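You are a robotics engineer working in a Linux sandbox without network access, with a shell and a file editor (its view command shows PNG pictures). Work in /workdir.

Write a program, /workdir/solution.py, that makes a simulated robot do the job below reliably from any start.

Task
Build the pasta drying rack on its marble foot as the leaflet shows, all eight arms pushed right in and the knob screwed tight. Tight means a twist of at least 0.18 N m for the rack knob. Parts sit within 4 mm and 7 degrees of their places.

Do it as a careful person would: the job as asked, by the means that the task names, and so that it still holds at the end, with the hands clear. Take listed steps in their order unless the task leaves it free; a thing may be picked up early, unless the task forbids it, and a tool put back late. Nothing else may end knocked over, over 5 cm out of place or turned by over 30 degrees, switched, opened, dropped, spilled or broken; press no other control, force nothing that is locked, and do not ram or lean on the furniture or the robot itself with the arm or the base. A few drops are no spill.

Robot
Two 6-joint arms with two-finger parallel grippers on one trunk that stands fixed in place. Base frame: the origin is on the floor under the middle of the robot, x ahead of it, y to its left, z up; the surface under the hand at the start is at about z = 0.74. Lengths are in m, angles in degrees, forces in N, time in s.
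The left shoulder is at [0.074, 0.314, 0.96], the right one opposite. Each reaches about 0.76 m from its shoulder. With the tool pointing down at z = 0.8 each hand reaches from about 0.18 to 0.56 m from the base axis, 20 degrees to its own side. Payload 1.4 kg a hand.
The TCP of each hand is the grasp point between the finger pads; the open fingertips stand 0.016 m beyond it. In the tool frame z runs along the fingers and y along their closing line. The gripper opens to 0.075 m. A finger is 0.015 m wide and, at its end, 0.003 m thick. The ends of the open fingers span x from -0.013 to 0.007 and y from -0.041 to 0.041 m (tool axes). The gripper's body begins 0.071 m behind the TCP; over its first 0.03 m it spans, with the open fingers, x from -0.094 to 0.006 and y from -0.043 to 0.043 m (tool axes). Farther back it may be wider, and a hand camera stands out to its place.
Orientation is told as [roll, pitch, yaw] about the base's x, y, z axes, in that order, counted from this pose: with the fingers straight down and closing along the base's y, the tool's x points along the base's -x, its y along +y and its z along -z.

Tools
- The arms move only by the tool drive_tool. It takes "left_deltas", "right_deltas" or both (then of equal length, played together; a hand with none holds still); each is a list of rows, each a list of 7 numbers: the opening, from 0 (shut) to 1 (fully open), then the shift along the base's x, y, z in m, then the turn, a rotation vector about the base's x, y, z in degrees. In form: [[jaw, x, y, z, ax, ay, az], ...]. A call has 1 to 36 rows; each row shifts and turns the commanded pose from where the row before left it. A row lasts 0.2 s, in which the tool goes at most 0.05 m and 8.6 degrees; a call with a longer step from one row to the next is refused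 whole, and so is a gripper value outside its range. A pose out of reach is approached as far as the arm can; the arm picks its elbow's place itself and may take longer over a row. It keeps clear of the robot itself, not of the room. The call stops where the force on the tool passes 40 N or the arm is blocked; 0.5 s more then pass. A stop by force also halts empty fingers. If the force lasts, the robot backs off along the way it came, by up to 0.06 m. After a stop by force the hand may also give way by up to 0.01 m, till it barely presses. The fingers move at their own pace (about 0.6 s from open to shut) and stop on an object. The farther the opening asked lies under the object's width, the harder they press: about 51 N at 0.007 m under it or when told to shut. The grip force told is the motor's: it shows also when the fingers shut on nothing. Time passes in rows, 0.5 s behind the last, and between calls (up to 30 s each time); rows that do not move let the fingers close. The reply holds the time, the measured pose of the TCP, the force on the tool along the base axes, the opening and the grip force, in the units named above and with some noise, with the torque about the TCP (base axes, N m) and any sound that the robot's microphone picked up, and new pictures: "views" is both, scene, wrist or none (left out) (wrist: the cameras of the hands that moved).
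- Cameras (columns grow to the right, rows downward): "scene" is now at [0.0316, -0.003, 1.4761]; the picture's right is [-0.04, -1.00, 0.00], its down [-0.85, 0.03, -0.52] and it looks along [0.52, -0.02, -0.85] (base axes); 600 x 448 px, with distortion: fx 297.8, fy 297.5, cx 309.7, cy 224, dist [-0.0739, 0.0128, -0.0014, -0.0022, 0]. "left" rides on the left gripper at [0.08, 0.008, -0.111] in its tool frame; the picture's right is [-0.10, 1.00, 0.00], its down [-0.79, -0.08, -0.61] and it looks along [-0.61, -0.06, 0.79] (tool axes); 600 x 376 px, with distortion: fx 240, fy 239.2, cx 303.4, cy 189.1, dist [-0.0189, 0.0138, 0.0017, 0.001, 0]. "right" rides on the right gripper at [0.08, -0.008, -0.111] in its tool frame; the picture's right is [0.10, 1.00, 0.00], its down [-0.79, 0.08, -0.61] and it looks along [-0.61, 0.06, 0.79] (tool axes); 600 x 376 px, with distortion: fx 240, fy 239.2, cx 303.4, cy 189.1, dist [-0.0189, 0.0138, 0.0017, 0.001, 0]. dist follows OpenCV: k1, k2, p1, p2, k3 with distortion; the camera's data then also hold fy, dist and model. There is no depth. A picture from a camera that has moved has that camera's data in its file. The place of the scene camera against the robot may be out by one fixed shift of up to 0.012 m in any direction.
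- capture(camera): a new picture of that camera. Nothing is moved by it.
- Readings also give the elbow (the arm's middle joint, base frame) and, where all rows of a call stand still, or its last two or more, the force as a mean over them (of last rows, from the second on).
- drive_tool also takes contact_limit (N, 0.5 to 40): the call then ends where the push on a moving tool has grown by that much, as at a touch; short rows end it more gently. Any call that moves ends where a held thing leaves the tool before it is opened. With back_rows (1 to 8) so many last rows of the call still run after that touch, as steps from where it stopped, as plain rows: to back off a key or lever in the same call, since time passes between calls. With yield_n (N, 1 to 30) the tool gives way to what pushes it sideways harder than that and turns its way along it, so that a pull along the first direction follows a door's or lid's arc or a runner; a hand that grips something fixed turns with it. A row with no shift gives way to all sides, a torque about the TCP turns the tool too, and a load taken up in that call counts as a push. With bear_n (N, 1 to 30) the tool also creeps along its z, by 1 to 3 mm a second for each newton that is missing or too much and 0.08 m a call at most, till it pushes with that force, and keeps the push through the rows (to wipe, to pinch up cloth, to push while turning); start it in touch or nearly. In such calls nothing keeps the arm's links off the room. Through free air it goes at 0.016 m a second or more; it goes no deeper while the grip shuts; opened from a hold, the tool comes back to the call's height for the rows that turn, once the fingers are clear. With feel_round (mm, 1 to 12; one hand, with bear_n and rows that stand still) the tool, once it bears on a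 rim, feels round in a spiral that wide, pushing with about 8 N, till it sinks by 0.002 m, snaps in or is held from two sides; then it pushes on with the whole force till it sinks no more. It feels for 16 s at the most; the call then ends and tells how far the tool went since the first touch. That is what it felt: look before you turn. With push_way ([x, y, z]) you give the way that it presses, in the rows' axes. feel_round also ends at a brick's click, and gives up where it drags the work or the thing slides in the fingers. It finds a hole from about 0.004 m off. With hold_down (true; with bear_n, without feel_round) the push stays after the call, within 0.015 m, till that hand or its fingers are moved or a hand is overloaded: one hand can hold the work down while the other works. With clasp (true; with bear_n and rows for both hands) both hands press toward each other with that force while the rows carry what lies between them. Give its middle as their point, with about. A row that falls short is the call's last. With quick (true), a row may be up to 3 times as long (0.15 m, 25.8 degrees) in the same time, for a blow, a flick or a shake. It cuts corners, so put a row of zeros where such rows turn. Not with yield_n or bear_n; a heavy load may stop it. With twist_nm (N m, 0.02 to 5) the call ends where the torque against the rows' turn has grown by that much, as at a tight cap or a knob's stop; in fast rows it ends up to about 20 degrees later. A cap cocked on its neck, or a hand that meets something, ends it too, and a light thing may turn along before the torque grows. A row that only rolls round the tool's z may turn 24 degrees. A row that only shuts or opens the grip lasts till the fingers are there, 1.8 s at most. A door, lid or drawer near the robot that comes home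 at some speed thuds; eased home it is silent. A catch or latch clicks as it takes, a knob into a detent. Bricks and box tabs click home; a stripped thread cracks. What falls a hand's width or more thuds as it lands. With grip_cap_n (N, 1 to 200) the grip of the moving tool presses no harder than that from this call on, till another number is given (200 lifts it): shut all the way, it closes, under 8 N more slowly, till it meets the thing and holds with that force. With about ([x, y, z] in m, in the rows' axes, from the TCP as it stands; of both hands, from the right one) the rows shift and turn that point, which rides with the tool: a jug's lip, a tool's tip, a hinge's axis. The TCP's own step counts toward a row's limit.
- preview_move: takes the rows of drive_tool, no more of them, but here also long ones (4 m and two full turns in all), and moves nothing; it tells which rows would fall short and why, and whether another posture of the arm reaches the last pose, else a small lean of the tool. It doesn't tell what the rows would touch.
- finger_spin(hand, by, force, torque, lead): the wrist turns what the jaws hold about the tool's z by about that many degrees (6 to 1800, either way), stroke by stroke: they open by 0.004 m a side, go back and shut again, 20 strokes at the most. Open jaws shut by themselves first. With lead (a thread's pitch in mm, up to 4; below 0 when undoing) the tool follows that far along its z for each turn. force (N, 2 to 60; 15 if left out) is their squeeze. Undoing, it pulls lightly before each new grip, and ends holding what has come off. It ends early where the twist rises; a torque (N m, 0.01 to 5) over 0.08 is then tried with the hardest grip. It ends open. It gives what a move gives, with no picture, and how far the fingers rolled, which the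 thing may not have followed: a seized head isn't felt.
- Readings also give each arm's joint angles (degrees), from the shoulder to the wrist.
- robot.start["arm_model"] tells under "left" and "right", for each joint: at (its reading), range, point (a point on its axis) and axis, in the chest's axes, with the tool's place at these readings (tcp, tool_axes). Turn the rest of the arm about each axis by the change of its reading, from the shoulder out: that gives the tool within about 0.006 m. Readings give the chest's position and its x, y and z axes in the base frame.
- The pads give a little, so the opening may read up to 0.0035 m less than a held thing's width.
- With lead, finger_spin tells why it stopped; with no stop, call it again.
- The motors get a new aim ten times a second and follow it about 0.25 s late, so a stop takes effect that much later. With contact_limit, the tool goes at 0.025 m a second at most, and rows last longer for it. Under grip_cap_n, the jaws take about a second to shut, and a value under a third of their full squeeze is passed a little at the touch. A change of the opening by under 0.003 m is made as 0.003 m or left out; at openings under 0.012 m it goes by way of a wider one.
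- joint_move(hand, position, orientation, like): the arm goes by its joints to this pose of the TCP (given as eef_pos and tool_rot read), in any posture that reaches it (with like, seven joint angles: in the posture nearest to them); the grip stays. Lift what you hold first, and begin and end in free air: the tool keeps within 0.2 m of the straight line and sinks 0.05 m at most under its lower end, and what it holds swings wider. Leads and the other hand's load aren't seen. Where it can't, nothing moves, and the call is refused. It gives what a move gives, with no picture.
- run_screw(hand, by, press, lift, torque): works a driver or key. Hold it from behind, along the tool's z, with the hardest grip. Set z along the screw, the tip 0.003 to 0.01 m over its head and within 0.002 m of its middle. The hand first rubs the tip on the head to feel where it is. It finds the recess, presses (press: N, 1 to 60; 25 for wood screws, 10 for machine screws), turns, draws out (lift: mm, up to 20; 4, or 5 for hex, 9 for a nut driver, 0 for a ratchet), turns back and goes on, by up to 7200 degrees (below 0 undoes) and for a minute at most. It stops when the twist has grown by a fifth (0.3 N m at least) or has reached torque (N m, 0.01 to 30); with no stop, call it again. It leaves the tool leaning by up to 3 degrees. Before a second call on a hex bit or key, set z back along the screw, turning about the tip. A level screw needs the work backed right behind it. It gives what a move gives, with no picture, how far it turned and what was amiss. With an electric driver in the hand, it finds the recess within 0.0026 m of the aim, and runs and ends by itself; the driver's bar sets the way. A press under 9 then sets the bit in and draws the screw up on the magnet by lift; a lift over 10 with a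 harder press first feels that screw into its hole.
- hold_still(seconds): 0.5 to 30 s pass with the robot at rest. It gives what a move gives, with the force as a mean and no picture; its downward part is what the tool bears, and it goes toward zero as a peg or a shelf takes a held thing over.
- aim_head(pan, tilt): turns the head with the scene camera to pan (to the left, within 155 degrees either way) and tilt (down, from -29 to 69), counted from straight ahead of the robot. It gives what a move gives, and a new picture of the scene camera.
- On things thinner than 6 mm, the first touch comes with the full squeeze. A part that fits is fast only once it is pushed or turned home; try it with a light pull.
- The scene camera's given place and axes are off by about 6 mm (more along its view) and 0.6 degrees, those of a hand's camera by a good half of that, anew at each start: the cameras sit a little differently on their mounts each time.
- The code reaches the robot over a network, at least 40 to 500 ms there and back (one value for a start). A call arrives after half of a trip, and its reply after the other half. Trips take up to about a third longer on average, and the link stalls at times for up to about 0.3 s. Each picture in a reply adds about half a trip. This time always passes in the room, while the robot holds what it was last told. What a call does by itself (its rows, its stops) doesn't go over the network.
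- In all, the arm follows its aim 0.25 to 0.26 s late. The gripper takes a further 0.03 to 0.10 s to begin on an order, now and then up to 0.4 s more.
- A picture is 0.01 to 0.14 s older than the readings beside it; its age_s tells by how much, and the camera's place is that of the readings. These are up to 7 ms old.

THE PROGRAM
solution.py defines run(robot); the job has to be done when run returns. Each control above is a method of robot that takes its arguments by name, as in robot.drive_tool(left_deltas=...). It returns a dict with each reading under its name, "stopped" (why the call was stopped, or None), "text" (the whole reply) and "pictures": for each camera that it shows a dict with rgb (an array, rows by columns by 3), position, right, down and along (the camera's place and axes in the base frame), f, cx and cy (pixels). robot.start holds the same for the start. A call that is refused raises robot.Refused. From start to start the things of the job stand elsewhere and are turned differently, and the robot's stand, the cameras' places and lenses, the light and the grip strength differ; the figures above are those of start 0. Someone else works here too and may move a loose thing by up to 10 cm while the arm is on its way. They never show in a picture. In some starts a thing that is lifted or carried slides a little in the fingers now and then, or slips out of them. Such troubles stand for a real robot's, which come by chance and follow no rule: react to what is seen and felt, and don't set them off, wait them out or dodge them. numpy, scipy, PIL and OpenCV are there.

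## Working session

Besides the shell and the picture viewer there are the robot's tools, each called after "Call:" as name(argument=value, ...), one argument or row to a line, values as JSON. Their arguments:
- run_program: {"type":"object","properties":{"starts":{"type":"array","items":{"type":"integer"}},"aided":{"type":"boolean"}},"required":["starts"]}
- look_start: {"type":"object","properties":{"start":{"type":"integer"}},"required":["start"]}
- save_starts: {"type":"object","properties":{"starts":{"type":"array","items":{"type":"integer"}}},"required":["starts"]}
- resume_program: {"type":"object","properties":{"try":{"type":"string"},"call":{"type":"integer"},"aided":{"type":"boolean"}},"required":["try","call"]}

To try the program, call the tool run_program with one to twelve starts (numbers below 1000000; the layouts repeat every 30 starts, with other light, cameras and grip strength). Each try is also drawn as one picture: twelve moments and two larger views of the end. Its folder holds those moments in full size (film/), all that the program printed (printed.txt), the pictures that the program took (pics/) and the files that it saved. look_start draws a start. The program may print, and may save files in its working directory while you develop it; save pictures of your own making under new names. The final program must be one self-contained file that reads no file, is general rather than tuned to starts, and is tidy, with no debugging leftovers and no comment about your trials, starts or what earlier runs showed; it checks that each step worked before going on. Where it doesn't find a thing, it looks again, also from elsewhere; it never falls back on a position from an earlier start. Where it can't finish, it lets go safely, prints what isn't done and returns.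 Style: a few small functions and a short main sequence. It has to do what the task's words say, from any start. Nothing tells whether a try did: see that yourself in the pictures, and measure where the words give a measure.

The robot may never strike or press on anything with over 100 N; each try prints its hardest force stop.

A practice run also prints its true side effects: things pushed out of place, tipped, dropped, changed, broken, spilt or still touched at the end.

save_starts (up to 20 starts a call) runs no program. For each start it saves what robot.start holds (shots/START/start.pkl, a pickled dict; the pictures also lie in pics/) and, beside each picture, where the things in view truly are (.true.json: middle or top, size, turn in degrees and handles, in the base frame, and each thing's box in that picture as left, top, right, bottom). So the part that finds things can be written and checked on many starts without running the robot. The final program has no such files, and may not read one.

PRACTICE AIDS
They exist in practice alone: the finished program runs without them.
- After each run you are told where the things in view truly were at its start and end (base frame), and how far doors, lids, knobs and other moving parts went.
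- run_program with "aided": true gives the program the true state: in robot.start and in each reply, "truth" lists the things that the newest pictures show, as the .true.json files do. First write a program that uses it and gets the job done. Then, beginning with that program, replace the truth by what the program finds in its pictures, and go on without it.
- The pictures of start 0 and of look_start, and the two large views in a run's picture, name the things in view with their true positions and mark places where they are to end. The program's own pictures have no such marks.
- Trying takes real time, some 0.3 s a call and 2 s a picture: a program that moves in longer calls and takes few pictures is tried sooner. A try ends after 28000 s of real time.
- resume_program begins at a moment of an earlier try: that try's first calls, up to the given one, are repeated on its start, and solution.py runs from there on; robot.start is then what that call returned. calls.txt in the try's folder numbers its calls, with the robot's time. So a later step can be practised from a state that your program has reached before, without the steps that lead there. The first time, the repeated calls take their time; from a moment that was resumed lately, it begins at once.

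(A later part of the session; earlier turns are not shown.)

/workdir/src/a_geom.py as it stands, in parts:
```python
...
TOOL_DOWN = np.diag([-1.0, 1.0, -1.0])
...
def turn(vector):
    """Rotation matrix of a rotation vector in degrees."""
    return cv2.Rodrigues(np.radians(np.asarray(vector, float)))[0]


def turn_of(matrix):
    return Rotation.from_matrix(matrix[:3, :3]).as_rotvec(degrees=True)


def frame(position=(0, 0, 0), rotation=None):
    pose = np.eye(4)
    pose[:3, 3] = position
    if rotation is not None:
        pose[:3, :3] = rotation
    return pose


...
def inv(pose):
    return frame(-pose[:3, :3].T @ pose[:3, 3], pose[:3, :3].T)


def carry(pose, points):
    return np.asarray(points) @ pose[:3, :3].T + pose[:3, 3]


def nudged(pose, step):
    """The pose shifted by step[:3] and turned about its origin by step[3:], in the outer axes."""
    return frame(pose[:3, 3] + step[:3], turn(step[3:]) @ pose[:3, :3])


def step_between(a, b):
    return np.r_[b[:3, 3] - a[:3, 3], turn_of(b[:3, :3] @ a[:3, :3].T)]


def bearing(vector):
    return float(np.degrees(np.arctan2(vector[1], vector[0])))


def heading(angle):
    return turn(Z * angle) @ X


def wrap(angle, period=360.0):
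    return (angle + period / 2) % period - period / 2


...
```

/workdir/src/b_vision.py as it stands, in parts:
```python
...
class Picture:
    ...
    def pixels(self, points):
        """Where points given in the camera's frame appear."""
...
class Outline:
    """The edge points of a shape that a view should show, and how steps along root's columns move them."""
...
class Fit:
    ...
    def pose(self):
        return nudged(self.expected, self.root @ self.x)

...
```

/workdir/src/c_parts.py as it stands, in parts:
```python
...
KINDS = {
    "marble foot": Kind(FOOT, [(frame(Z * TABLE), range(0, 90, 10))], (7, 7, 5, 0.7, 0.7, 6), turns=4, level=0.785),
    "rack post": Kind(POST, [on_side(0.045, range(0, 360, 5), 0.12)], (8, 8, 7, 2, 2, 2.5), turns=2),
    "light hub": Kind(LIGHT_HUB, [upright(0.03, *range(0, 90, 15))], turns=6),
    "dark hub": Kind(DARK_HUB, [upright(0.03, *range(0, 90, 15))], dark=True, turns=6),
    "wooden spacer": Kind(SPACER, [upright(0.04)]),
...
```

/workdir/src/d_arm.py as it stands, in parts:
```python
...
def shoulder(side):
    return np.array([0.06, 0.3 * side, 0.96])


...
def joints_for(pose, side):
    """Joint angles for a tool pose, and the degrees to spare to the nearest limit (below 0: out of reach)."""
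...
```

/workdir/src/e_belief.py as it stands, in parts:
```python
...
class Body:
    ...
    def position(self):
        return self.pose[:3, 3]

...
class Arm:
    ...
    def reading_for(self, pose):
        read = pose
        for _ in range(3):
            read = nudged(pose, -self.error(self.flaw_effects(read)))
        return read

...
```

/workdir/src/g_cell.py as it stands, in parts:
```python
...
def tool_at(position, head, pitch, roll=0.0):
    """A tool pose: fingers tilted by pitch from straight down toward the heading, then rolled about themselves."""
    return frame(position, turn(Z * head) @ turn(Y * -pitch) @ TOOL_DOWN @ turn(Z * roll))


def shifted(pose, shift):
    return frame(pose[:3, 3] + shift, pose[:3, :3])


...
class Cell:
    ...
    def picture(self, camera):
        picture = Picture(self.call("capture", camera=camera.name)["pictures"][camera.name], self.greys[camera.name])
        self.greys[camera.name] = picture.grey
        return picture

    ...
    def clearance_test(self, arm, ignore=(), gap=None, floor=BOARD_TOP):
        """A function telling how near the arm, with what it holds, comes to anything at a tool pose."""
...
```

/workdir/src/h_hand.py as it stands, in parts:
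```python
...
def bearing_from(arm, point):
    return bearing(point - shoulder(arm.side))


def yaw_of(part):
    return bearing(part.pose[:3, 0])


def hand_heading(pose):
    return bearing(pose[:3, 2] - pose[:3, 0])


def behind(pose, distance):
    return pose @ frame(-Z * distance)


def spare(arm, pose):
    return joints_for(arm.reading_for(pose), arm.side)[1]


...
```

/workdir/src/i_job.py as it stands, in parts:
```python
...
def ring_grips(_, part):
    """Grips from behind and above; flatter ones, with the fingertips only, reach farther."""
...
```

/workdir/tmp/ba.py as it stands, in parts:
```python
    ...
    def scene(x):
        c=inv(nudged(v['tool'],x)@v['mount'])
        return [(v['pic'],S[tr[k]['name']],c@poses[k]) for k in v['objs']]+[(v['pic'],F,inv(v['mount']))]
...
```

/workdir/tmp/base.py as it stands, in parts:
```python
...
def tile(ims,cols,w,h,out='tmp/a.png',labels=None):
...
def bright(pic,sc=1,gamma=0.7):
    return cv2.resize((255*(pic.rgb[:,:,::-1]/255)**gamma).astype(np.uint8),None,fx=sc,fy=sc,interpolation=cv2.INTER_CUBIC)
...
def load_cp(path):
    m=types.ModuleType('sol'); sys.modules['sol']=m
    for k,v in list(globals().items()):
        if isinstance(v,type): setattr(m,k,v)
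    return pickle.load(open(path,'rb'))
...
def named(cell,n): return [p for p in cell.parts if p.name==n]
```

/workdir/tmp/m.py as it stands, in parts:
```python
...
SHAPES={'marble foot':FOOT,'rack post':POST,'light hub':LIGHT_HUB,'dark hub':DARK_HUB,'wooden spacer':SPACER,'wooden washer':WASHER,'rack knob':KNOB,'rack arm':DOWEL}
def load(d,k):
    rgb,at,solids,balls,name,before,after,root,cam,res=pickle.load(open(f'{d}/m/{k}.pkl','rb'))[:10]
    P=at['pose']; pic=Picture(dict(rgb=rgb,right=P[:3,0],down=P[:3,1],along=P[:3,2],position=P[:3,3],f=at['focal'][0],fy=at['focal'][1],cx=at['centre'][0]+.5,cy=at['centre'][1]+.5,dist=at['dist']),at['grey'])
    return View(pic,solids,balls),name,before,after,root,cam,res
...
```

```bash
cd /workdir && grep -E "sees|TRIAL|side" runs/032_start137/log.txt | sed -n '18,60p' | cut -c1-150; cat > tmp/z.py <<'E'
exec(open('/workdir/tmp/m.py').read().split("if __name__")[0])
d=sys.argv[1]; ims=[];lab=[]
for k in map(int,sys.argv[2:]):
    v,n,b,a,*_=load(d,k); v2,n2,b2,a2,*_=load(d,k+1); sc=7
    c=v.picture.pixels(carry(a,Z*0.062)); h=48; lo=np.maximum(c-h,0)*sc; hi=(c+h)*sc
    for ov in (0,1):
        im=bright(v.picture,sc)
        if ov:
            for vv,nn,aa,col in ((v,n,a,(255,0,0)),(v2,n2,a2,(0,0,255))):
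                for p in Outline(vv,SHAPES[nn],aa,np.eye(6)*1e-3,1.5).pixels: cv2.circle(im,tuple(np.round(((p+0.5)*sc-0.5)*16).astype(int)),24,col,-1,cv2.LINE_AA,4)
        ims.append(np.ascontiguousarray(im[int(lo[1]):int(hi[1]),int(lo[0]):int(hi[0])][::-1,::-1])); lab.append(k)
tile(ims,4,450,450,labels=lab)
E
```

```text
[60 168s] #101 right sees rack post: True q0.89 n96 |x|2.4 step (-3.3 0.4 -1.2 | -0.0 -0.7 -0.1) est-true (-1.8 -10.6 -0.7) yaw -90.0 tilt 90
[64 188s] side -55 -55
[65 188s] #102 left sees marble foot: True q0.80 n268 |x|0.7 step (-0.8 1.2 -0.5 | 0.0 0.2 0.2) est-true (2.9 -9.1 -0.1) yaw -69.0 tilt 0
[65 188s] #103 left sees rack post: True q0.91 n146 |x|0.4 step (1.3 0.1 -0.6 | 0.3 -0.8 0.0) est-true (0.8 -6.9 0.6) yaw -70.0 tilt 1
[66 195s] side -120 -89
[67 195s] #104 left sees marble foot: True q0.88 n332 |x|1.1 step (-1.7 -0.2 -0.4 | 0.2 -0.0 -0.0) est-true (2.7 -9.1 -0.1) yaw -69.0 tilt 0
[67 195s] #105 left sees rack post: True q0.89 n130 |x|0.6 step (0.7 -0.9 -0.1 | -0.1 0.0 -0.1) est-true (1.2 -7.5 0.8) yaw -70.0 tilt 1
[70 200s] side -120 -90
[71 200s] #106 left sees marble foot: True q0.83 n319 |x|0.9 step (-0.2 -0.3 0.3 | 0.0 -0.0 0.0) est-true (2.6 -9.1 -0.1) yaw -69.0 tilt 0
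[71 200s] #107 left sees rack post: True q0.91 n137 |x|0.4 step (0.5 0.2 0.9 | 0.0 -0.1 -0.0) est-true (1.0 -8.1 1.4) yaw -69.0 tilt 0
[72 207s] side -55 -55
[73 207s] #108 left sees marble foot: True q0.74 n259 |x|0.6 step (-0.0 0.5 0.2 | -0.0 0.1 0.1) est-true (2.6 -9.0 -0.0) yaw -69.0 tilt 0
[73 207s] #109 left sees rack post: True q0.90 n162 |x|0.4 step (0.1 0.1 -0.1 | -0.1 0.0 0.1) est-true (1.1 -7.8 1.3) yaw -69.0 tilt 0
[78 218s] #110 left sees marble foot: True q0.79 n245 |x|0.5 step (0.5 0.5 0.1 | -0.0 0.0 0.2) est-true (3.1 -8.7 0.0) yaw -69.0 tilt 0
[78 218s] #111 left sees rack post: True q0.88 n164 |x|1.1 step (-0.1 0.1 2.0 | -0.3 0.6 0.1) est-true (1.5 -7.2 0.4) yaw -70.0 tilt 2
[78 218s] TRIAL 0 0 rel (-1.8 0.4 -7.7) miss (29.8 0.5) true short 27.5 tilt 2 None
[81 223s] side -55 -55
[82 223s] #112 left sees marble foot: True q0.49 n262 |x|1.2 step (-0.1 0.5 -0.4 | 0.0 -0.0 0.0) est-true (2.9 -8.4 -0.0) yaw -69.0 tilt 0
[82 223s] #113 left sees rack post: True q0.87 n169 |x|1.2 step (1.7 0.7 -2.1 | 0.0 -0.1 0.0) est-true (4.0 -6.0 0.2) yaw -69.0 tilt 1
[83 230s] side -120 -89
[84 230s] #114 left sees marble foot: True q0.79 n307 |x|1.1 step (-0.7 -1.2 1.1 | -0.0 -0.1 -0.2) est-true (2.8 -8.6 0.0) yaw -69.0 tilt 0
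[84 230s] #115 left sees rack post: True q0.88 n144 |x|1.8 step (-1.7 1.4 0.5 | 0.1 -0.0 -0.0) est-true (3.0 -5.3 0.3) yaw -69.0 tilt 1
[89 241s] #116 left sees marble foot: True q0.82 n302 |x|1.2 step (0.1 0.9 -0.6 | 0.1 -0.0 -0.0) est-true (3.3 -7.8 -0.2) yaw -69.0 tilt 0
[89 241s] #117 left sees rack post: True q0.86 n143 |x|0.4 step (0.2 -0.1 0.9 | -0.0 0.1 -0.0) est-true (3.4 -5.6 -0.2) yaw -70.0 tilt 3
[89 241s] TRIAL 1.5 0 rel (1.4 2.3 -3.2) miss (31.3 0.4) true short 27.5 tilt 3 None
[92 246s] side -120 -90
[93 246s] #118 left sees marble foot: True q0.80 n315 |x|0.7 step (-0.3 -0.3 -0.1 | 0.0 -0.0 0.0) est-true (3.2 -8.0 -0.2) yaw -69.0 tilt 0
[93 246s] #119 left sees rack post: True q0.89 n142 |x|0.6 step (-0.9 -0.3 -1.1 | -0.0 0.1 -0.0) est-true (2.4 -5.1 0.9) yaw -69.0 tilt 1
[94 253s] side -55 -55
[95 253s] #120 left sees marble foot: True q0.77 n266 |x|0.5 step (-0.5 -0.2 -0.1 | -0.1 0.2 -0.0) est-true (3.2 -8.0 -0.2) yaw -69.0 tilt 0
[95 253s] #121 left sees rack post: True q0.89 n160 |x|0.9 step (-0.4 -0.9 -0.0 | 0.0 -0.1 -0.1) est-true (2.2 -5.9 0.8) yaw -69.0 tilt 1
[100 264s] #122 left sees marble foot: True q0.78 n246 |x|0.5 step (0.4 0.2 -0.1 | -0.0 0.1 0.2) est-true (3.6 -7.5 -0.3) yaw -69.0 tilt 0
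[100 264s] #123 left sees rack post: True q0.82 n138 |x|0.6 step (2.4 1.0 -0.5 | 0.3 -0.8 0.0) est-true (2.9 -6.7 -0.3) yaw -69.0 tilt 1
[100 264s] TRIAL -1.5 0 rel (-0.5 2.9 -5.7) miss (29.8 0.3) true short 14.5 tilt 1 None
[103 269s] side -55 -55
[104 269s] #124 left sees marble foot: True q0.77 n266 |x|1.0 step (-0.0 0.2 -0.4 | -0.0 0.0 -0.0) est-true (3.5 -7.4 -0.3) yaw -69.0 tilt 0
[104 269s] #125 left sees rack post: True q0.82 n162 |x|0.2 step (-0.3 -0.1 -0.2 | -0.0 -0.0 0.1) est-true (2.4 -6.5 -0.1) yaw -69.0 tilt 0
[105 274s] side -120 -90
[106 274s] #126 left sees marble foot: True q0.85 n310 |x|0.9 step (1.1 1.0 0.5 | 0.1 -0.2 0.0) est-true (3.6 -7.2 -0.3) yaw -69.0 tilt 0
[106 274s] #127 left sees rack post: True q0.94 n140 |x|0.7 step (0.1 -0.2 -0.3 | -0.0 0.1 -0.1) est-true (2.7 -6.5 -0.2) yaw -69.0 tilt 0
[111 285s] #128 left sees marble foot: True q0.82 n282 |x|0.7 step (-0.5 0.4 0.2 | 0.1 -0.1 -0.1) est-true (3.0 -7.0 -0.2) yaw -69.0 tilt 0
[111 285s] #129 left sees rack post: True q0.87 n155 |x|0.3 step (-0.7 -0.2 0.5 | -0.1 0.3 -0.1) est-true (2.2 -6.1 0.4) yaw -69.0 tilt 0
[111 285s] TRIAL 0 1.5 rel (-2.3 1.3 -8.5) miss (29.0 1.3) true short 16.5 tilt 0 None
```

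```bash
cd /workdir && python3 tmp/z.py runs/032_start137 106 108 110 122
```

```text
(no output)
```

View /workdir/tmp/a.png

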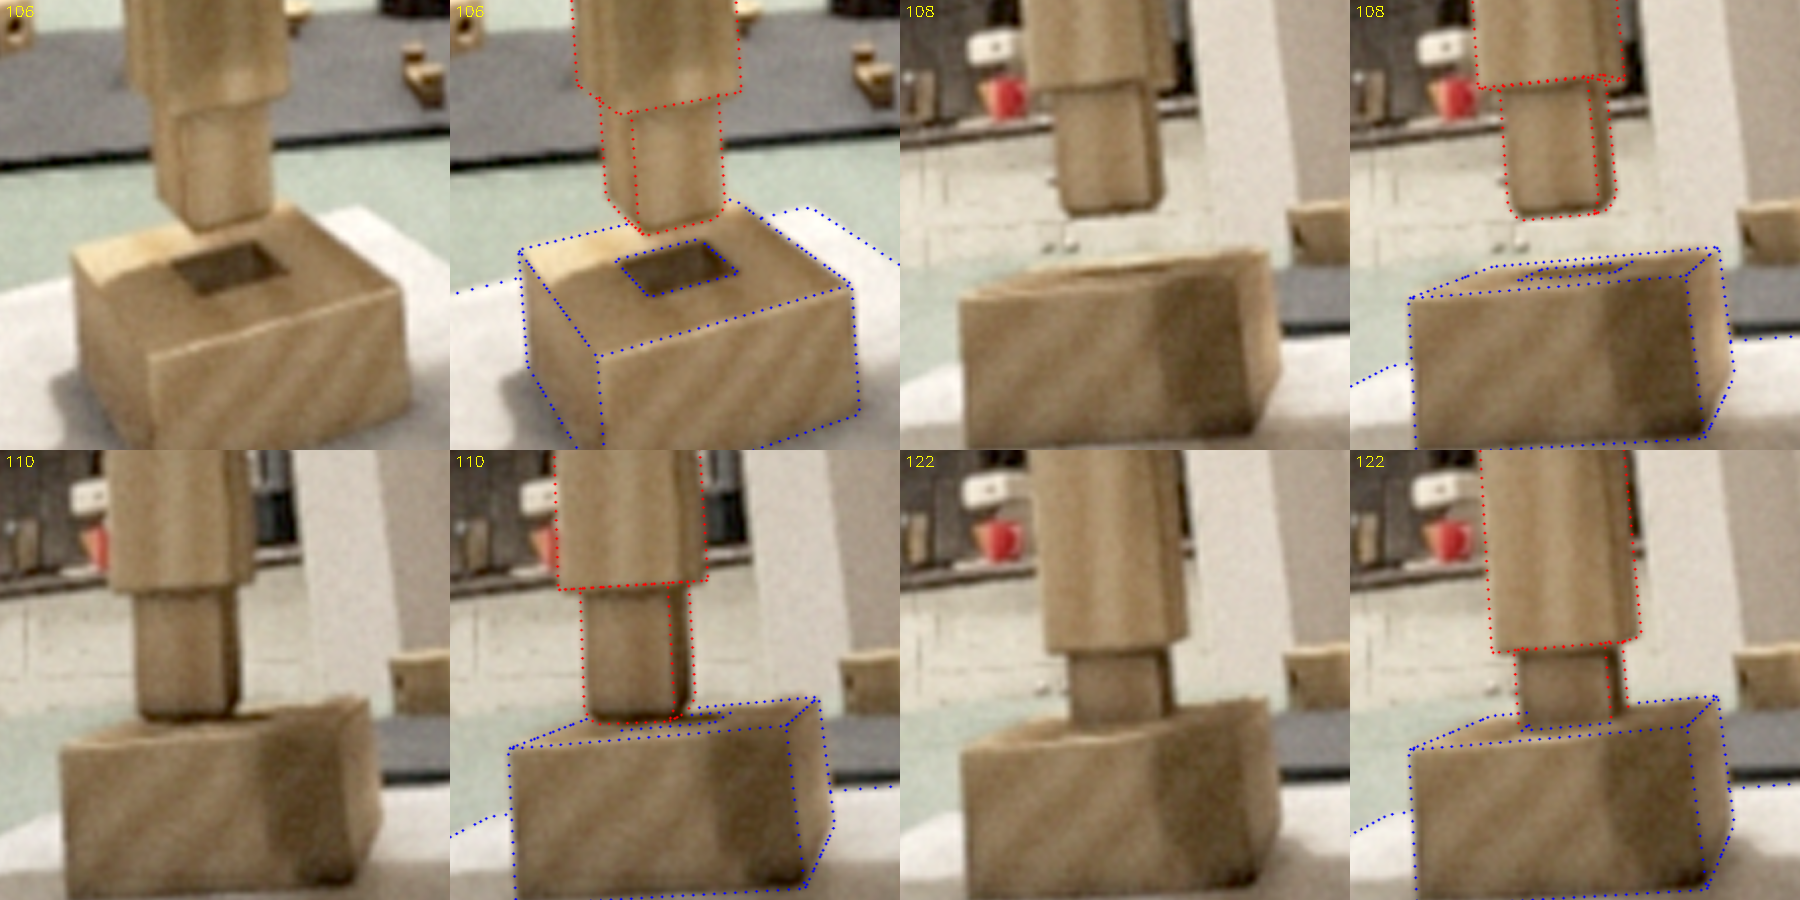

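```bash
cd /workdir && cat > tmp/tip.py <<'E'
exec(open('/workdir/tmp/base.py').read())
f=open(sys.argv[1]+'/raw.pkl','rb'); R=[]
while True:
    try: R.append(pickle.load(f))
    except EOFError: break
def rd(o): return frame(o['right_eef_pos'],Rotation.from_euler('xyz',o['right_tool_rot'],degrees=True).as_matrix()@TOOL_DOWN)
ref=None;last=None
for n,name,k,o in R:
    if n<int(sys.argv[2]) or 'right_deltas' not in k: continue
    T=rd(o)
    if ref is None: ref=T; loc=carry(inv(T),T[:3,3]-Z*0.108); h=bearing(T[:3,2]); B=turn(Z*h).T; last=T; continue
    a=np.array(k['right_deltas'])[:,1:].sum(0); want=nudged(last,a)
    p=lambda T:(B@(carry(T,loc)-carry(ref,loc))*1000).round(1)
    print(n,len(k['right_deltas']),'tip want',p(want),'got',p(T),'rot',(B@turn_of(T[:3,:3]@ref[:3,:3].T)).round(2),'F',(B@o['right_contact_force']).round(1),o['right_joint angles'])
    last=T
E
python3 tmp/tip.py runs/032_start137 69 | head -50 | cut -c1-200
```

```text
74 3 tip want [-1.3  0.3 -5.8] got [-0.4 -0.1 -5.7] rot [-0.01  0.01  0.  ] F [-0.4 -0.3  0.4] [15.1, 17.3, 0.0, 147.5, -69.3, 82.1, 3.7]
75 3 tip want [-1.3  0.3 -8.8] got [-1.5 -0.2 -9.1] rot [ 0.2   0.48 -0.39] F [-1.6  0.7  0.5] [15.2, 17.7, 0.0, 147.4, -69.1, 82.6, 3.9]
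76 4 tip want [ -1.2   0.3 -13.8] got [  0.2   0.2 -11.1] rot [ 0.05  0.09 -0.4 ] F [-0.7  0.3 -2.5] [15.3, 18.7, 0.0, 147.5, -70.6, 82.6, 3.8]
77 29 tip want [ -1.1   0.3 -23.7] got [  6.9  -1.8 -12.5] rot [-0.54 -2.62 -0.68] F [-4.1  0.6  4.3] [15.4, 22.0, 0.0, 148.0, -77.2, 83.1, 3.6]
79 4 tip want [-0.9  0.3  5.2] got [-10.7   2.3  -9.3] rot [0.59 2.88 0.18] F [ 0.9 -0.3 -2.8] [15.1, 15.1, 0.0, 147.3, -64.1, 81.9, 3.8]
80 4 tip want [-0.8  0.3 -3.7] got [-2.5  0.8 -4. ] rot [0.24 0.32 0.  ] F [-1.   0.1  0.4] [15.0, 16.4, 0.0, 147.6, -68.2, 81.9, 3.8]
85 3 tip want [-0.3 -1.1 -5.9] got [ 0.3 -1.1 -5.6] rot [ 0.12 -0.23 -0.01] F [-1.4  0.9  3.7] [14.9, 17.6, 0.0, 147.4, -69.8, 81.8, 3.8]
86 3 tip want [-0.3 -1.2 -8.9] got [ 0.  -1.3 -7.6] rot [ 0.1  -0.35 -0.02] F [-0.2  0.1  0.9] [14.8, 18.1, 0.0, 147.7, -70.7, 81.8, 3.8]
87 5 tip want [ -0.2  -1.2 -13.9] got [  0.9  -2.  -11.7] rot [-0.17 -0.65 -0.02] F [-2.1  0.2  2.4] [14.8, 19.6, 0.0, 147.8, -72.5, 81.8, 3.6]
88 28 tip want [ -0.1  -1.2 -23.8] got [  9.   -3.2 -12.3] rot [-0.57 -2.76 -0.78] F [-3.1  2.   4.6] [15.3, 22.3, 0.0, 147.7, -77.3, 83.0, 3.6]
90 4 tip want [-1.6  0.1  5.9] got [-11.2   1.   -9. ] rot [0.44 2.85 0.29] F [ 0.8  0.3 -2.7] [14.9, 14.9, 0.0, 147.5, -63.9, 81.6, 3.7]
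91 4 tip want [-1.5  0.1 -3.1] got [-3.3  0.8 -2.6] rot [0.14 0.01 0.19] F [-1.4  0.6  0.2] [15.0, 16.0, 0.0, 147.9, -68.4, 81.7, 3.8]
96 3 tip want [-1.8  1.  -6.1] got [-1.1  1.7 -5.2] rot [ 0.01 -0.41 -0.22] F [-0.4 -0.2  1.6] [15.5, 17.3, 0.0, 148.0, -70.2, 82.6, 3.8]
97 3 tip want [-1.7  0.9 -9. ] got [-1.6  1.4 -9.2] rot [ 0.05 -0.31 -0.21] F [-0.1  0.6  0.4] [15.4, 18.3, 0.0, 148.2, -71.3, 82.6, 3.8]
98 4 tip want [ -1.6   0.9 -14. ] got [ -1.8   0.6 -13.3] rot [ 0.06 -0.45  0.08] F [0.5 0.4 1.3] [15.1, 19.5, 0.0, 148.4, -72.8, 81.9, 3.8]
99 28 tip want [ -1.6   1.  -23.9] got [ -1.7   1.  -24. ] rot [ 0.32 -0.42  0.27] F [-3.1  0.9 -2.5] [14.9, 22.5, 0.0, 148.6, -76.0, 81.6, 4.0]
101 5 tip want [-2.1  0.9  7.4] got [-3.4  0.9  5.2] rot [-0.26  0.45  0.03] F [ 0.8  0.  -4.1] [15.4, 13.8, 0.0, 147.3, -65.2, 82.4, 3.4]
102 3 tip want [-2.   0.8 -1.6] got [-1.   1.2 -1. ] rot [-0.02  0.77  0.33] F [0.2 0.5 0.9] [15.2, 15.6, 0.0, 146.7, -66.0, 81.8, 3.5]
107 3 tip want [-1.8  2.8 -5.5] got [-2.5  1.2 -4.9] rot [-0.04  0.78 -0.07] F [ 0.2 -0.4  1.2] [15.4, 16.3, 0.0, 147.2, -67.3, 82.5, 3.6]
108 3 tip want [-1.7  2.7 -8.3] got [-0.5  2.3 -9.3] rot [0.04 0.09 0.  ] F [-1.2  0.1  1.8] [15.5, 18.1, 0.0, 147.6, -70.1, 82.5, 3.8]
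109 4 tip want [ -1.6   2.7 -13.3] got [ -0.7   2.6 -11.6] rot [0.24 0.45 0.01] F [-1.8 -0.6  1.3] [15.5, 18.5, 0.0, 147.4, -70.0, 82.5, 3.9]
110 28 tip want [ -1.6   2.7 -23.2] got [ -0.9   2.6 -21.5] rot [-0.15  0.37 -0.18] F [-2.   0.6  0.2] [15.8, 21.2, 0.0, 147.8, -73.1, 82.9, 3.6]
112 4 tip want [-1.6  1.4  7.3] got [-3.4  1.   4.9] rot [0.28 0.29 0.3 ] F [ 2.3  0.4 -3.7] [14.9, 14.0, 0.0, 147.4, -65.7, 81.5, 3.8]
113 3 tip want [-1.6  1.4 -1.6] got [-2.7  2.4 -2. ] rot [0.28 0.41 0.4 ] F [-1.6  0.3  0.6] [15.2, 15.8, 0.0, 147.5, -67.4, 81.7, 3.9]
118 3 tip want [-1.6  0.3 -5.6] got [-1.3  0.8 -5.3] rot [ 0.13  0.02 -0.11] F [-1.5  0.3  1.6] [15.2, 17.0, 0.0, 147.6, -69.2, 82.2, 3.8]
119 3 tip want [-1.3  0.3 -8.5] got [-0.7  0.2 -8.7] rot [-0.05  0.42 -0.08] F [-1.4  0.9  1.8] [15.2, 17.8, 0.0, 147.2, -69.2, 82.2, 3.6]
120 4 tip want [ -1.3   0.3 -13.5] got [ -0.7   1.4 -12. ] rot [-0.06  0.18  0.11] F [ 0.1 -0.7  1.9] [15.4, 18.8, 0.0, 147.6, -70.7, 82.3, 3.6]
121 28 tip want [ -1.3   0.3 -23.4] got [  3.9   0.3 -16.1] rot [ 0.21 -1.61  0.43] F [ 0.6  2.2 -0.4] [14.8, 21.9, 0.0, 148.0, -76.0, 81.3, 4.0]
123 4 tip want [3.4 1.4 6.4] got [-1.  -1.1 -0.1] rot [-0.14 -1.23 -0.54] F [ 3.4 -0.6 -3.3] [15.1, 16.5, 0.0, 148.5, -70.8, 82.5, 3.7]
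124 3 tip want [ 3.4  1.4 -2.6] got [ 2.2  0.8 -3.3] rot [-0.17 -2.81 -0.  ] F [-0.7 -0.   1.4] [15.2, 19.0, 0.0, 149.1, -75.5, 82.2, 3.9]
129 3 tip want [ 3.7  3.  -6.2] got [ 4.4  3.5 -5.2] rot [-0.04 -2.64  0.1 ] F [-2.7  0.2  0.1] [15.7, 19.7, 0.0, 148.6, -75.4, 82.5, 4.0]
130 3 tip want [ 4.   2.9 -9.2] got [ 4.5  2.5 -9.2] rot [-0.09 -2.04  0.03] F [-1.9  0.5  0.4] [15.6, 20.3, 0.0, 148.2, -75.2, 82.5, 3.9]
131 4 tip want [  4.    2.9 -14.2] got [  3.1   3.8 -14.5] rot [-0.07 -1.91  0.13] F [-1.9  0.2  1.2] [15.7, 21.5, 0.0, 148.5, -76.6, 82.5, 3.9]
132 28 tip want [  4.    2.9 -24.2] got [  3.3   2.3 -25.6] rot [ 0.03 -2.38 -0.19] F [-1.  -0.3  1.6] [15.6, 25.1, 0.0, 148.9, -80.9, 82.6, 4.1]
134 5 tip want [3.1 1.7 7. ] got [3.4 2.  7.3] rot [ 0.04 -2.39  0.01] F [ 0.2  0.5 -3.2] [15.4, 16.0, 0.0, 148.1, -71.0, 82.3, 4.1]
135 3 tip want [ 3.2  1.7 -2. ] got [4.8 2.6 0. ] rot [-0.05 -2.8  -0.01] F [-0.4  0.1  0.9] [15.5, 18.4, 0.0, 148.5, -74.3, 82.4, 4.0]
140 3 tip want [ 6.3  2.1 -5.6] got [ 5.6  1.2 -6.9] rot [-0.1  -2.73 -0.  ] F [-2.3  1.7  1.2] [15.4, 20.3, 0.0, 148.3, -75.9, 82.3, 4.0]
141 3 tip want [ 6.1  1.6 -8.9] got [ 6.3  2.1 -9. ] rot [-0.03 -2.65 -0.  ] F [-1.3  1.2  1.2] [15.5, 21.0, 0.0, 148.2, -76.4, 82.4, 4.0]
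142 4 tip want [  6.1   1.6 -13.9] got [  8.2   1.  -11.6] rot [-0.09 -3.14 -0.02] F [0.9 1.5 1.9] [15.4, 22.4, 0.0, 148.2, -78.3, 82.4, 4.0]
143 29 tip want [  6.2   1.6 -23.9] got [ 12.    0.8 -12.1] rot [-0.36 -5.05 -0.38] F [ 0.7 -0.2  2.3] [15.6, 24.7, 0.0, 148.6, -82.9, 82.9, 4.1]
145 4 tip want [2.2 1.9 6.1] got [-6.1  4.  -5.8] rot [0.31 0.65 0.01] F [ 1.9 -0.4 -2.6] [15.6, 16.0, 0.0, 148.3, -68.2, 82.6, 4.0]
146 4 tip want [ 2.2  1.9 -2.9] got [ 2.1  0.9 -4.1] rot [-0.11 -2.19 -0.18] F [-0.9  0.9  0.8] [15.3, 18.8, 0.0, 148.7, -74.3, 82.4, 3.9]
151 3 tip want [ 3.1 -1.5 -6.1] got [ 2.7 -2.2 -7. ] rot [-0.19 -2.59  0.21] F [0.6 0.2 1.5] [14.6, 20.0, 0.0, 148.8, -76.0, 81.3, 3.8]
152 3 tip want [ 3.1 -1.6 -9.2] got [ 2.7 -1.6 -9.2] rot [-0.23 -2.53 -0.29] F [-0.7 -0.3  0.5] [14.9, 20.5, 0.0, 148.9, -76.5, 82.1, 3.8]
153 4 tip want [  3.1  -1.6 -14.2] got [  5.6  -2.4 -11.6] rot [-0.05 -3.44  0.17] F [-1.   0.9  2.9] [14.4, 22.4, 0.0, 148.8, -79.2, 81.2, 4.1]
154 29 tip want [  3.2  -1.6 -24.2] got [ 10.3  -2.6 -12.2] rot [-0.36 -5.05 -0.28] F [-3.8  0.8  2.7] [14.9, 24.6, 0.0, 148.8, -83.0, 82.0, 4.0]
156 4 tip want [2.9 1.3 6.2] got [-7.5  2.1 -7.3] rot [ 0.33  0.63 -0.19] F [-1.  -0.  -2.1] [15.3, 16.3, 0.0, 148.7, -68.9, 82.3, 3.9]
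157 4 tip want [ 2.9  1.3 -2.7] got [ 3.2  1.4 -2.4] rot [ 0.  -2.7 -0.1] F [-1.1  0.5  0.3] [15.3, 18.8, 0.0, 148.8, -74.9, 82.3, 4.1]
162 3 tip want [ 4.  5. -6.] got [ 3.4  5.6 -5.7] rot [-0.13 -3.08  0.09] F [ 0.5 -0.6  1.5] [16.1, 20.0, 0.0, 149.2, -76.8, 83.0, 4.0]
163 3 tip want [ 4.1  5.1 -9. ] got [  4.7   4.9 -10.3] rot [-0.11 -2.92 -0.41] F [-2.1 -0.3  0.9] [16.3, 21.3, 0.0, 148.9, -77.7, 83.6, 4.1]
```

```bash
cd /workdir && cat > tmp/site.py <<'E'
exec(open('/workdir/tmp/base.py').read())
def sp(p,s): return joints_for(p,s)[1]
def left(site):
    b=bearing(site-shoulder(-1)); out=[]
    for z,way in ((0.942,b+42-90),(1.012,b+50-135)):
        out.append(min(sp(shifted(behind(tool_at(site*[1,1,0]+Z*z-heading(way+e)*(0.092+0.025+sh),way+e,45),0.005),Z*up),1) for e in (-14,14) for sh,up in ((-0.008,0),(0.06,0.02))))
    return out
def right(site):
    b=bearing(site-shoulder(-1)); s=site*[1,1,0]
    post=min(sp(tool_at(s+Z*(0.765+0.108+up),b,82),-1) for up in (0.02,0.06))
    rings=min(sp(behind(tool_at(s+Z*z,b+e,p),0.006),-1) for z in (0.96,1.075) for e in (-30,30) for p in (42,53))
    knob=min(sp(behind(tool_at(s+Z*1.049,b+e,48),0.004),-1) for e in (-50,0,50))
    eye=min(sp(behind(tool_at(s+Z*(z+0.045)-0.02*heading(w+e),w+e+90,48),0.06),-1) for z,w in ((0.942,b-48),(1.012,b-85)) for e in (-14,14))
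    return post,rings,knob,eye
for x in np.arange(0.36,0.55,0.03):
    print('x%.2f'%x,' | '.join('y%.2f L%3.0f%3.0f R%3.0f%3.0f%3.0f%3.0f'%(y,*left(np.array([x,y,.74])),*right(np.array([x,y,.74]))) for y in (-0.16,-0.12,-0.08,-0.04,0.0,0.04)))
import glob,json
for k in range(120,150):
    T=json.load(open(glob.glob(f'shots/{k}/pics/*scene.true.json')[0])); T=T if isinstance(T,list) else T.get('things',T)
    A=np.array([t['centre'] for t in T if t['name']=='rack arm']); O=[t for t in T if t['name'] not in('rack arm','marble foot','arm board','hub board') and t['centre'][0]<0.78]
    o=max(O,key=lambda t:t['centre'][1])
    print(k%30,'arms y %.2f..%.2f'%(A[:,1].min(),A[:,1].max()),'post y %.2f'%[t for t in T if t['name']=='rack post'][0]['centre'][1],o['name'],o['centre'][:2],end=' || ' if k%2==0 else '\n')
E
python3 tmp/site.py 2>&1 | cut -c1-230
```

```text
x0.36 y-0.16 L 26 48 R -1 30 28 18 | y-0.12 L 21 48 R  2 31 29 20 | y-0.08 L 16 44 R  5 31 29 22 | y-0.04 L 14 40 R  8 31 30 23 | y0.00 L 12 36 R 11 31 29 24 | y0.04 L 11 31 R 15 29 28 24
x0.39 y-0.16 L 34 45 R  3 31 29 21 | y-0.12 L 29 47 R  5 31 30 22 | y-0.08 L 25 46 R  8 31 30 23 | y-0.04 L 23 44 R 11 31 29 24 | y0.00 L 21 41 R 14 30 28 24 | y0.04 L 19 37 R 18 27 26 23
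x0.42 y-0.16 L 40 42 R  7 32 30 23 | y-0.12 L 36 44 R  9 31 30 24 | y-0.08 L 33 45 R 11 31 29 24 | y-0.04 L 31 44 R 14 30 28 24 | y0.00 L 29 41 R 17 28 26 23 | y0.04 L 28 38 R 20 23 23 22
x0.45 y-0.16 L 45 37 R 10 31 29 24 | y-0.12 L 42 40 R 12 31 29 24 | y-0.08 L 40 42 R 14 29 28 24 | y-0.04 L 38 42 R 17 28 26 23 | y0.00 L 37 40 R 20 24 23 22 | y0.04 L 36 38 R 23  7 11 19
x0.48 y-0.16 L 49 29 R 14 30 28 24 | y-0.12 L 47 36 R 15 29 27 24 | y-0.08 L 46 38 R 18 27 26 23 | y-0.04 L 44 39 R 20 24 23 22 | y0.00 L 43 38 R 23  8 12 19 | y0.04 L 43 36 R 26-11 -7 15
x0.51 y-0.16 L 51  3 R 17 27 26 23 | y-0.12 L 51 30 R 19 26 25 23 | y-0.08 L 50 33 R 21 19 22 21 | y-0.04 L 49 35 R 24  5  9 19 | y0.00 L 49 35 R 26-11 -8 15 | y0.04 L 46 34 R 30-29-26 -1
x0.54 y-0.16 L 46-24 R 21 19 22 21 | y-0.12 L 53  4 R 23 10 14 20 | y-0.08 L 53 27 R 25 -1  2 18 | y-0.04 L 53 30 R 27-15-12 13 | y0.00 L 53 31 R 30-31-28 -3 | y0.04 L 50 30 R 33-48-46-21
Traceback (most recent call last):
  File "/workdir/tmp/site.py", line 19, in <module>
    T=json.load(open(glob.glob(f'shots/{k}/pics/*scene.true.json')[0])); T=T if isinstance(T,list) else T.get('things',T)
                     ~~~~~~~~~~~~~~~~~~~~~~~~~~~~~~~~~~~~~~~~~~~~~^^^
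IndexError: list index out of range
```

```bash
cd /workdir && tail -n +30 tmp/base.py; cat > tmp/far.py <<'E'
exec(open('/workdir/tmp/base.py').read())
cell=load_cp('runs/031_start221/cp_2.pkl'); cell=cell[0] if isinstance(cell,tuple) else cell
hub=[p for p in cell.parts if p.name=='light hub'][0]; arm=cell.right
print(hub.position*1000,yaw_of(hub),hub.pose[2,:3],bearing_from(arm,hub.position))
cl=cell.clearance_test(arm,[hub],0.075,0.74); cl2=cell.clearance_test(arm,[hub],0.075,0.748)
for head in (bearing_from(arm,hub.position),10):
  for pitch in (53,56,59,62,65,68):
    print(round(head),pitch,['%.0f/%.0f/%.0f'%(spare(arm,P),joints_for(P,-1)[1],1000*cl(P)) for up in (0.005,0.01) for back in (0.006,0.012,0.018,0.024) for P in [behind(tool_at(hub.position+Z*up,head,pitch),back)]])
P=behind(tool_at(hub.position+Z*0.005,10,56),0.018); print(step_between(P,arm.reading_for(P))*[1000,1000,1000,1,1,1],joints_for(arm.reading_for(P),-1))
E
python3 tmp/far.py; grep -E "light hub" runs/031_start221/log.txt | tail -4 | cut -c1-170; grep -E "light hub" runs/030_start139/log.txt | head -12 | cut -c1-170
```

```text
        cv2.circle(im,tuple(np.round(((p+0.5)*sc-0.5)*16).astype(int)),int(5*sc+4),(255,0,0) if abs(d)<0.8 and s>0.3 else (0,0,255),-1,cv2.LINE_AA,4)
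    return o.pixels
def true_pose(t):
    T=standing(*t['centre'],t['yaw'])
    if t['name']=='rack post': T=T@frame((0,0,0),turn(X*-90))@frame(-Z*0.1415)
    if t['name']=='marble foot': T=T@frame(-Z*0.026)
    return T
import types
def load_cp(path):
    m=types.ModuleType('sol'); sys.modules['sol']=m
    for k,v in list(globals().items()):
        if isinstance(v,type): setattr(m,k,v)
    return pickle.load(open(path,'rb'))
def mm(s): return '('+' '.join('%.1f'%v for v in np.r_[np.asarray(s[:3])*1000])+(' | '+' '.join('%.1f'%v for v in s[3:]) if len(s)>3 else '')+')'
def named(cell,n): return [p for p in cell.parts if p.name==n]
[ 761.5  -355.36  754.89] 56.03014625505485 [-0.01  0.    1.  ] -4.512535961095558
-5 53 ['-6/0/6', '-1/5/9', '4/10/13', '8/15/17', '-6/0/11', '-1/5/14', '4/10/18', '9/15/20']
-5 56 ['3/9/-2', '8/14/1', '13/19/5', '18/25/8', '3/9/3', '8/15/6', '13/20/10', '18/25/13']
-5 59 ['11/17/-10', '16/23/-7', '22/28/-4', '27/33/-1', '11/18/-5', '17/23/-2', '22/28/1', '27/34/4']
-5 62 ['18/25/-18', '24/30/-15', '29/36/-12', '35/42/-10', '19/25/-13', '24/31/-10', '30/36/-7', '35/42/-5']
-5 65 ['25/32/-26', '31/37/-23', '36/43/-21', '42/47/-18', '26/32/-21', '31/38/-18', '37/44/-16', '42/48/-13']
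-5 68 ['31/37/-34', '37/43/-31', '42/45/-29', '46/47/-27', '31/38/-29', '37/44/-26', '43/46/-24', '46/48/-22']
10 53 ['-11/-5/6', '-6/-0/9', '-2/4/10', '3/9/5', '-11/-5/11', '-6/-0/14', '-1/4/10', '3/9/5']
10 56 ['-2/4/-2', '3/9/1', '7/14/5', '12/18/5', '-2/4/3', '3/9/6', '8/14/9', '12/19/5']
10 59 ['6/12/-10', '11/17/-7', '16/22/-4', '21/27/-1', '6/12/-5', '11/17/-2', '16/22/1', '21/27/4']
10 62 ['13/19/-18', '18/25/-15', '23/30/-12', '28/35/-10', '13/20/-13', '18/25/-10', '24/30/-7', '29/35/-5']
10 65 ['19/26/-26', '25/31/-23', '30/37/-21', '35/42/-18', '20/26/-21', '25/32/-18', '31/37/-16', '36/42/-13']
10 68 ['25/31/-34', '30/37/-31', '36/42/-29', '41/46/-27', '26/32/-29', '31/38/-26', '37/43/-24', '42/46/-22']
[-2.58 -9.3  -5.    1.29  2.48 -0.68] (array([ -8.7 ,  81.16, -54.4 ,  11.04,  15.41,  -9.55]), np.float64(7.340749706986395))
[123 348s] found light hub 1.73 est-true (4.0 11.6 -0.2) yaw -35.0 tilt 0
[123 348s] #225 right sees light hub: True q0.88 n217 |x|0.2 step (-1.1 0.0 0.6 | -0.1 0.1 -0.3) est-true (3.0 11.6 0.3) yaw -35.0 tilt 0
[125 353s] found light hub 1.73 est-true (1.8 8.8 1.2) yaw -35.0 tilt 0
[125 353s] #239 right sees light hub: True q0.85 n212 |x|0.1 step (0.5 -0.0 -0.2 | -0.1 -0.0 -0.3) est-true (2.3 8.7 1.0) yaw -35.0 tilt 0
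[4 16s] found light hub 1.78 est-true (17.5 -7.4 -0.2) yaw 127.0 tilt 0
[4 16s] #4 scene sees light hub: True q0.88 n84 |x|0.3 step (-0.3 0.5 0.0 | 0.5 -0.2 -1.8) est-true (17.3 -7.0 -0.2) yaw 127.0 tilt 0
[7 30s] #30 left sees light hub: True q0.98 n45 |x|0.8 step (2.6 -0.3 -1.5 | 0.4 -0.1 -0.9) est-true (19.2 -6.5 -2.7) yaw 127.0 tilt 0
[22 83s] #50 right sees light hub: None q0.00 n0 |x|0.0 step (0.0 0.0 0.0 | 0.0 0.0 0.0) est-true (18.9 -5.7 -0.7) yaw 127.0 tilt 0
[35 124s] #70 scene sees light hub: True q0.85 n83 |x|0.2 step (-0.3 0.1 0.2 | -0.0 0.0 -0.5) est-true (17.0 -6.0 -1.2) yaw 127.0 tilt 0
[38 135s] #85 right sees light hub: None q0.00 n0 |x|0.0 step (0.0 0.0 0.0 | 0.0 0.0 0.0) est-true (17.0 -6.0 -1.1) yaw 127.0 tilt 0
[52 161s] #104 right sees light hub: True q0.91 n126 |x|0.8 step (-1.1 0.5 0.7 | -0.5 0.4 -1.4) est-true (13.9 -3.6 0.2) yaw 127.0 tilt 0
[82 220s] === step 3 the light hub
[85 236s] found light hub 1.71 est-true (2.1 -6.4 -0.7) yaw 127.0 tilt 0
[85 236s] #135 right sees light hub: True q0.86 n202 |x|0.2 step (-1.3 0.2 0.6 | -0.1 0.1 0.3) est-true (0.9 -6.2 -0.1) yaw 127.0 tilt 0
[87 241s] #136 right sees light hub: False q0.25 n204 |x|1.4 step (-0.7 -1.5 1.0 | -0.1 0.1 0.0) est-true (47.9 33.8 -0.1) yaw 126.0 tilt 0
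[87 241s] TROUBLE Lost('the light hub is not where it was') ['slip_on', 'bring_over_post', 'take', 'close_in', 'confirm']
```

```bash
cd /workdir && cat >> tmp/far.py <<'E'
for c,P in ring_grips(cell,hub):
    if abs(wrap(hand_heading(P)+5))<35 and c>=20:
        print(round(c),round(hand_heading(P)),[('%.0f/%.0f'%(spare(arm,Q),1000*cl(Q))) for Q in [behind(P,b) for b in (0,0.03,0.08)]+[shifted(P,Z*u) for u in (0.03,0.06)]])
print([(p.name,(p.position*1000).round()) for p in cell.parts if p.position[1]<0])
E
python3 tmp/far.py | tail -16; python3 - <<'E'
exec(open('/workdir/tmp/base.py').read())
cell=load_cp('runs/031_start137/cp_8.pkl')[0]
for p in cell.parts: p.shape=KINDS[p.name].shape
arm=cell.right; k=named(cell,'rack knob')[0]; print(k.position,cell.rack['marble foot'].position)
E
grep -A14 "=== step 9" runs/031_start137/log.txt | cut -c1-170
```

```text
10 65 ['19/26/-26', '25/31/-23', '30/37/-21', '35/42/-18', '20/26/-21', '25/32/-18', '31/37/-16', '36/42/-13']
10 68 ['25/31/-34', '30/37/-31', '36/42/-29', '41/46/-27', '26/32/-29', '31/38/-26', '37/43/-24', '42/46/-22']
[-2.58 -9.3  -5.    1.29  2.48 -0.68] (array([ -8.7 ,  81.16, -54.4 ,  11.04,  15.41,  -9.55]), np.float64(7.340749706986395))
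20 -34 ['-90/7', '-78/32', '-61/53', '-92/37', '-96/53']
25 -34 ['-16/1', '4/18', '34/46', '-16/31', '-17/53']
50 -34 ['-12/5', '7/21', '37/49', '-12/35', '-14/53']
26 -34 ['-90/10', '-78/35', '-62/53', '-93/40', '-96/53']
31 -34 ['-16/4', '4/21', '34/49', '-16/34', '-17/53']
56 -34 ['-12/8', '7/24', '37/52', '-12/38', '-14/53']
26 11 ['-80/7', '-66/32', '-45/53', '-82/37', '-86/53']
31 11 ['1/2', '24/-9', '59/10', '1/15', '0/25']
56 11 ['6/6', '29/-14', '61/13', '6/10', '4/28']
32 11 ['-80/10', '-66/35', '-46/53', '-83/40', '-86/53']
37 11 ['1/5', '24/-9', '60/13', '1/15', '-0/28']
62 11 ['6/9', '29/-12', '61/16', '6/10', '4/31']
[('light hub', array([ 761., -355.,  755.])), ('wooden washer', array([ 466., -391.,  759.])), ('rack post', array([437., -11., 766.])), ('marble foot', array([437., -11., 740.])), ('dark hub', array([ 542., -399.,  763.])), ('rack knob', array([ 330., -344.,  759.])), ('wooden spacer', array([ 481., -199.,  762.]))]
[ 0.38 -0.34  0.76] [ 0.52 -0.18  0.74]
[1007 1813s] === step 9 the knob
[1008 1820s]     R 20r (-129.5 -138.4 -206.2 | 2.9 21.5 -33.7) -> (327.1 -330.3 887.8) F[-0.19, 0.5, 2.26] T[-0.05, 0.02, -0.05] gap 0.0748    
[1009 1820s] #1598 right sees marble foot: True q0.82 n257 |x|1.1 step (0.0 -1.8 -1.2 | -0.2 -0.0 1.4) est-true (-0.5 -6.2 0.0) yaw 144.0 tilt 0
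[1009 1820s] #1599 right sees rack knob: True q1.00 n49 |x|0.5 step (-0.1 0.3 0.2 | 0.9 0.1 -0.2) est-true (-0.5 -6.6 1.2) yaw 57.0 tilt 0
[1009 1820s] TROUBLE OutOfReach('no free way for the right arm') ['set_knob', 'bring_over_post', 'take', 'close_in', 'travel', 'route']
[1010 1824s]     R 3r (2.9 0.2 -4.8 | 0.0 -0.3 -0.1) -> (330.3 -329.6 881.3) F[-2.21, -0.1, 0.17] T[-0.04, -0.01, 0.02] gap 0.0748    
[1011 1824s] #1600 right sees marble foot: True q0.71 n254 |x|0.8 step (-0.1 0.5 -0.1 | 0.0 -0.0 -0.1) est-true (-0.6 -6.2 0.0) yaw 144.0 tilt 0
[1011 1824s] #1601 right sees rack knob: True q0.92 n53 |x|1.3 step (-0.0 0.6 0.2 | 0.5 0.1 -0.3) est-true (-0.6 -6.5 1.3) yaw 57.0 tilt 0
[1012 1833s]     R 35r (8.6 47.1 -64.0 | -4.9 7.4 -42.4) -> (340.6 -284.2 814.2) F[-2.62, -1.84, 1.41] T[0.03, -0.03, -0.03] gap 0.0518    
[1013 1833s] #1602 right sees rack knob: True q0.94 n63 |x|0.4 step (-0.6 -0.3 -0.2 | -0.3 0.0 -0.1) est-true (-0.6 -6.5 1.3) yaw 57.0 tilt 0
[1014 1833s] Traceback (most recent call last):
  File "solution.py", line 1752, in run
    try: main(robot)
         ~~~~^^^^^^^
  File "solution.py", line 1772, in main
```

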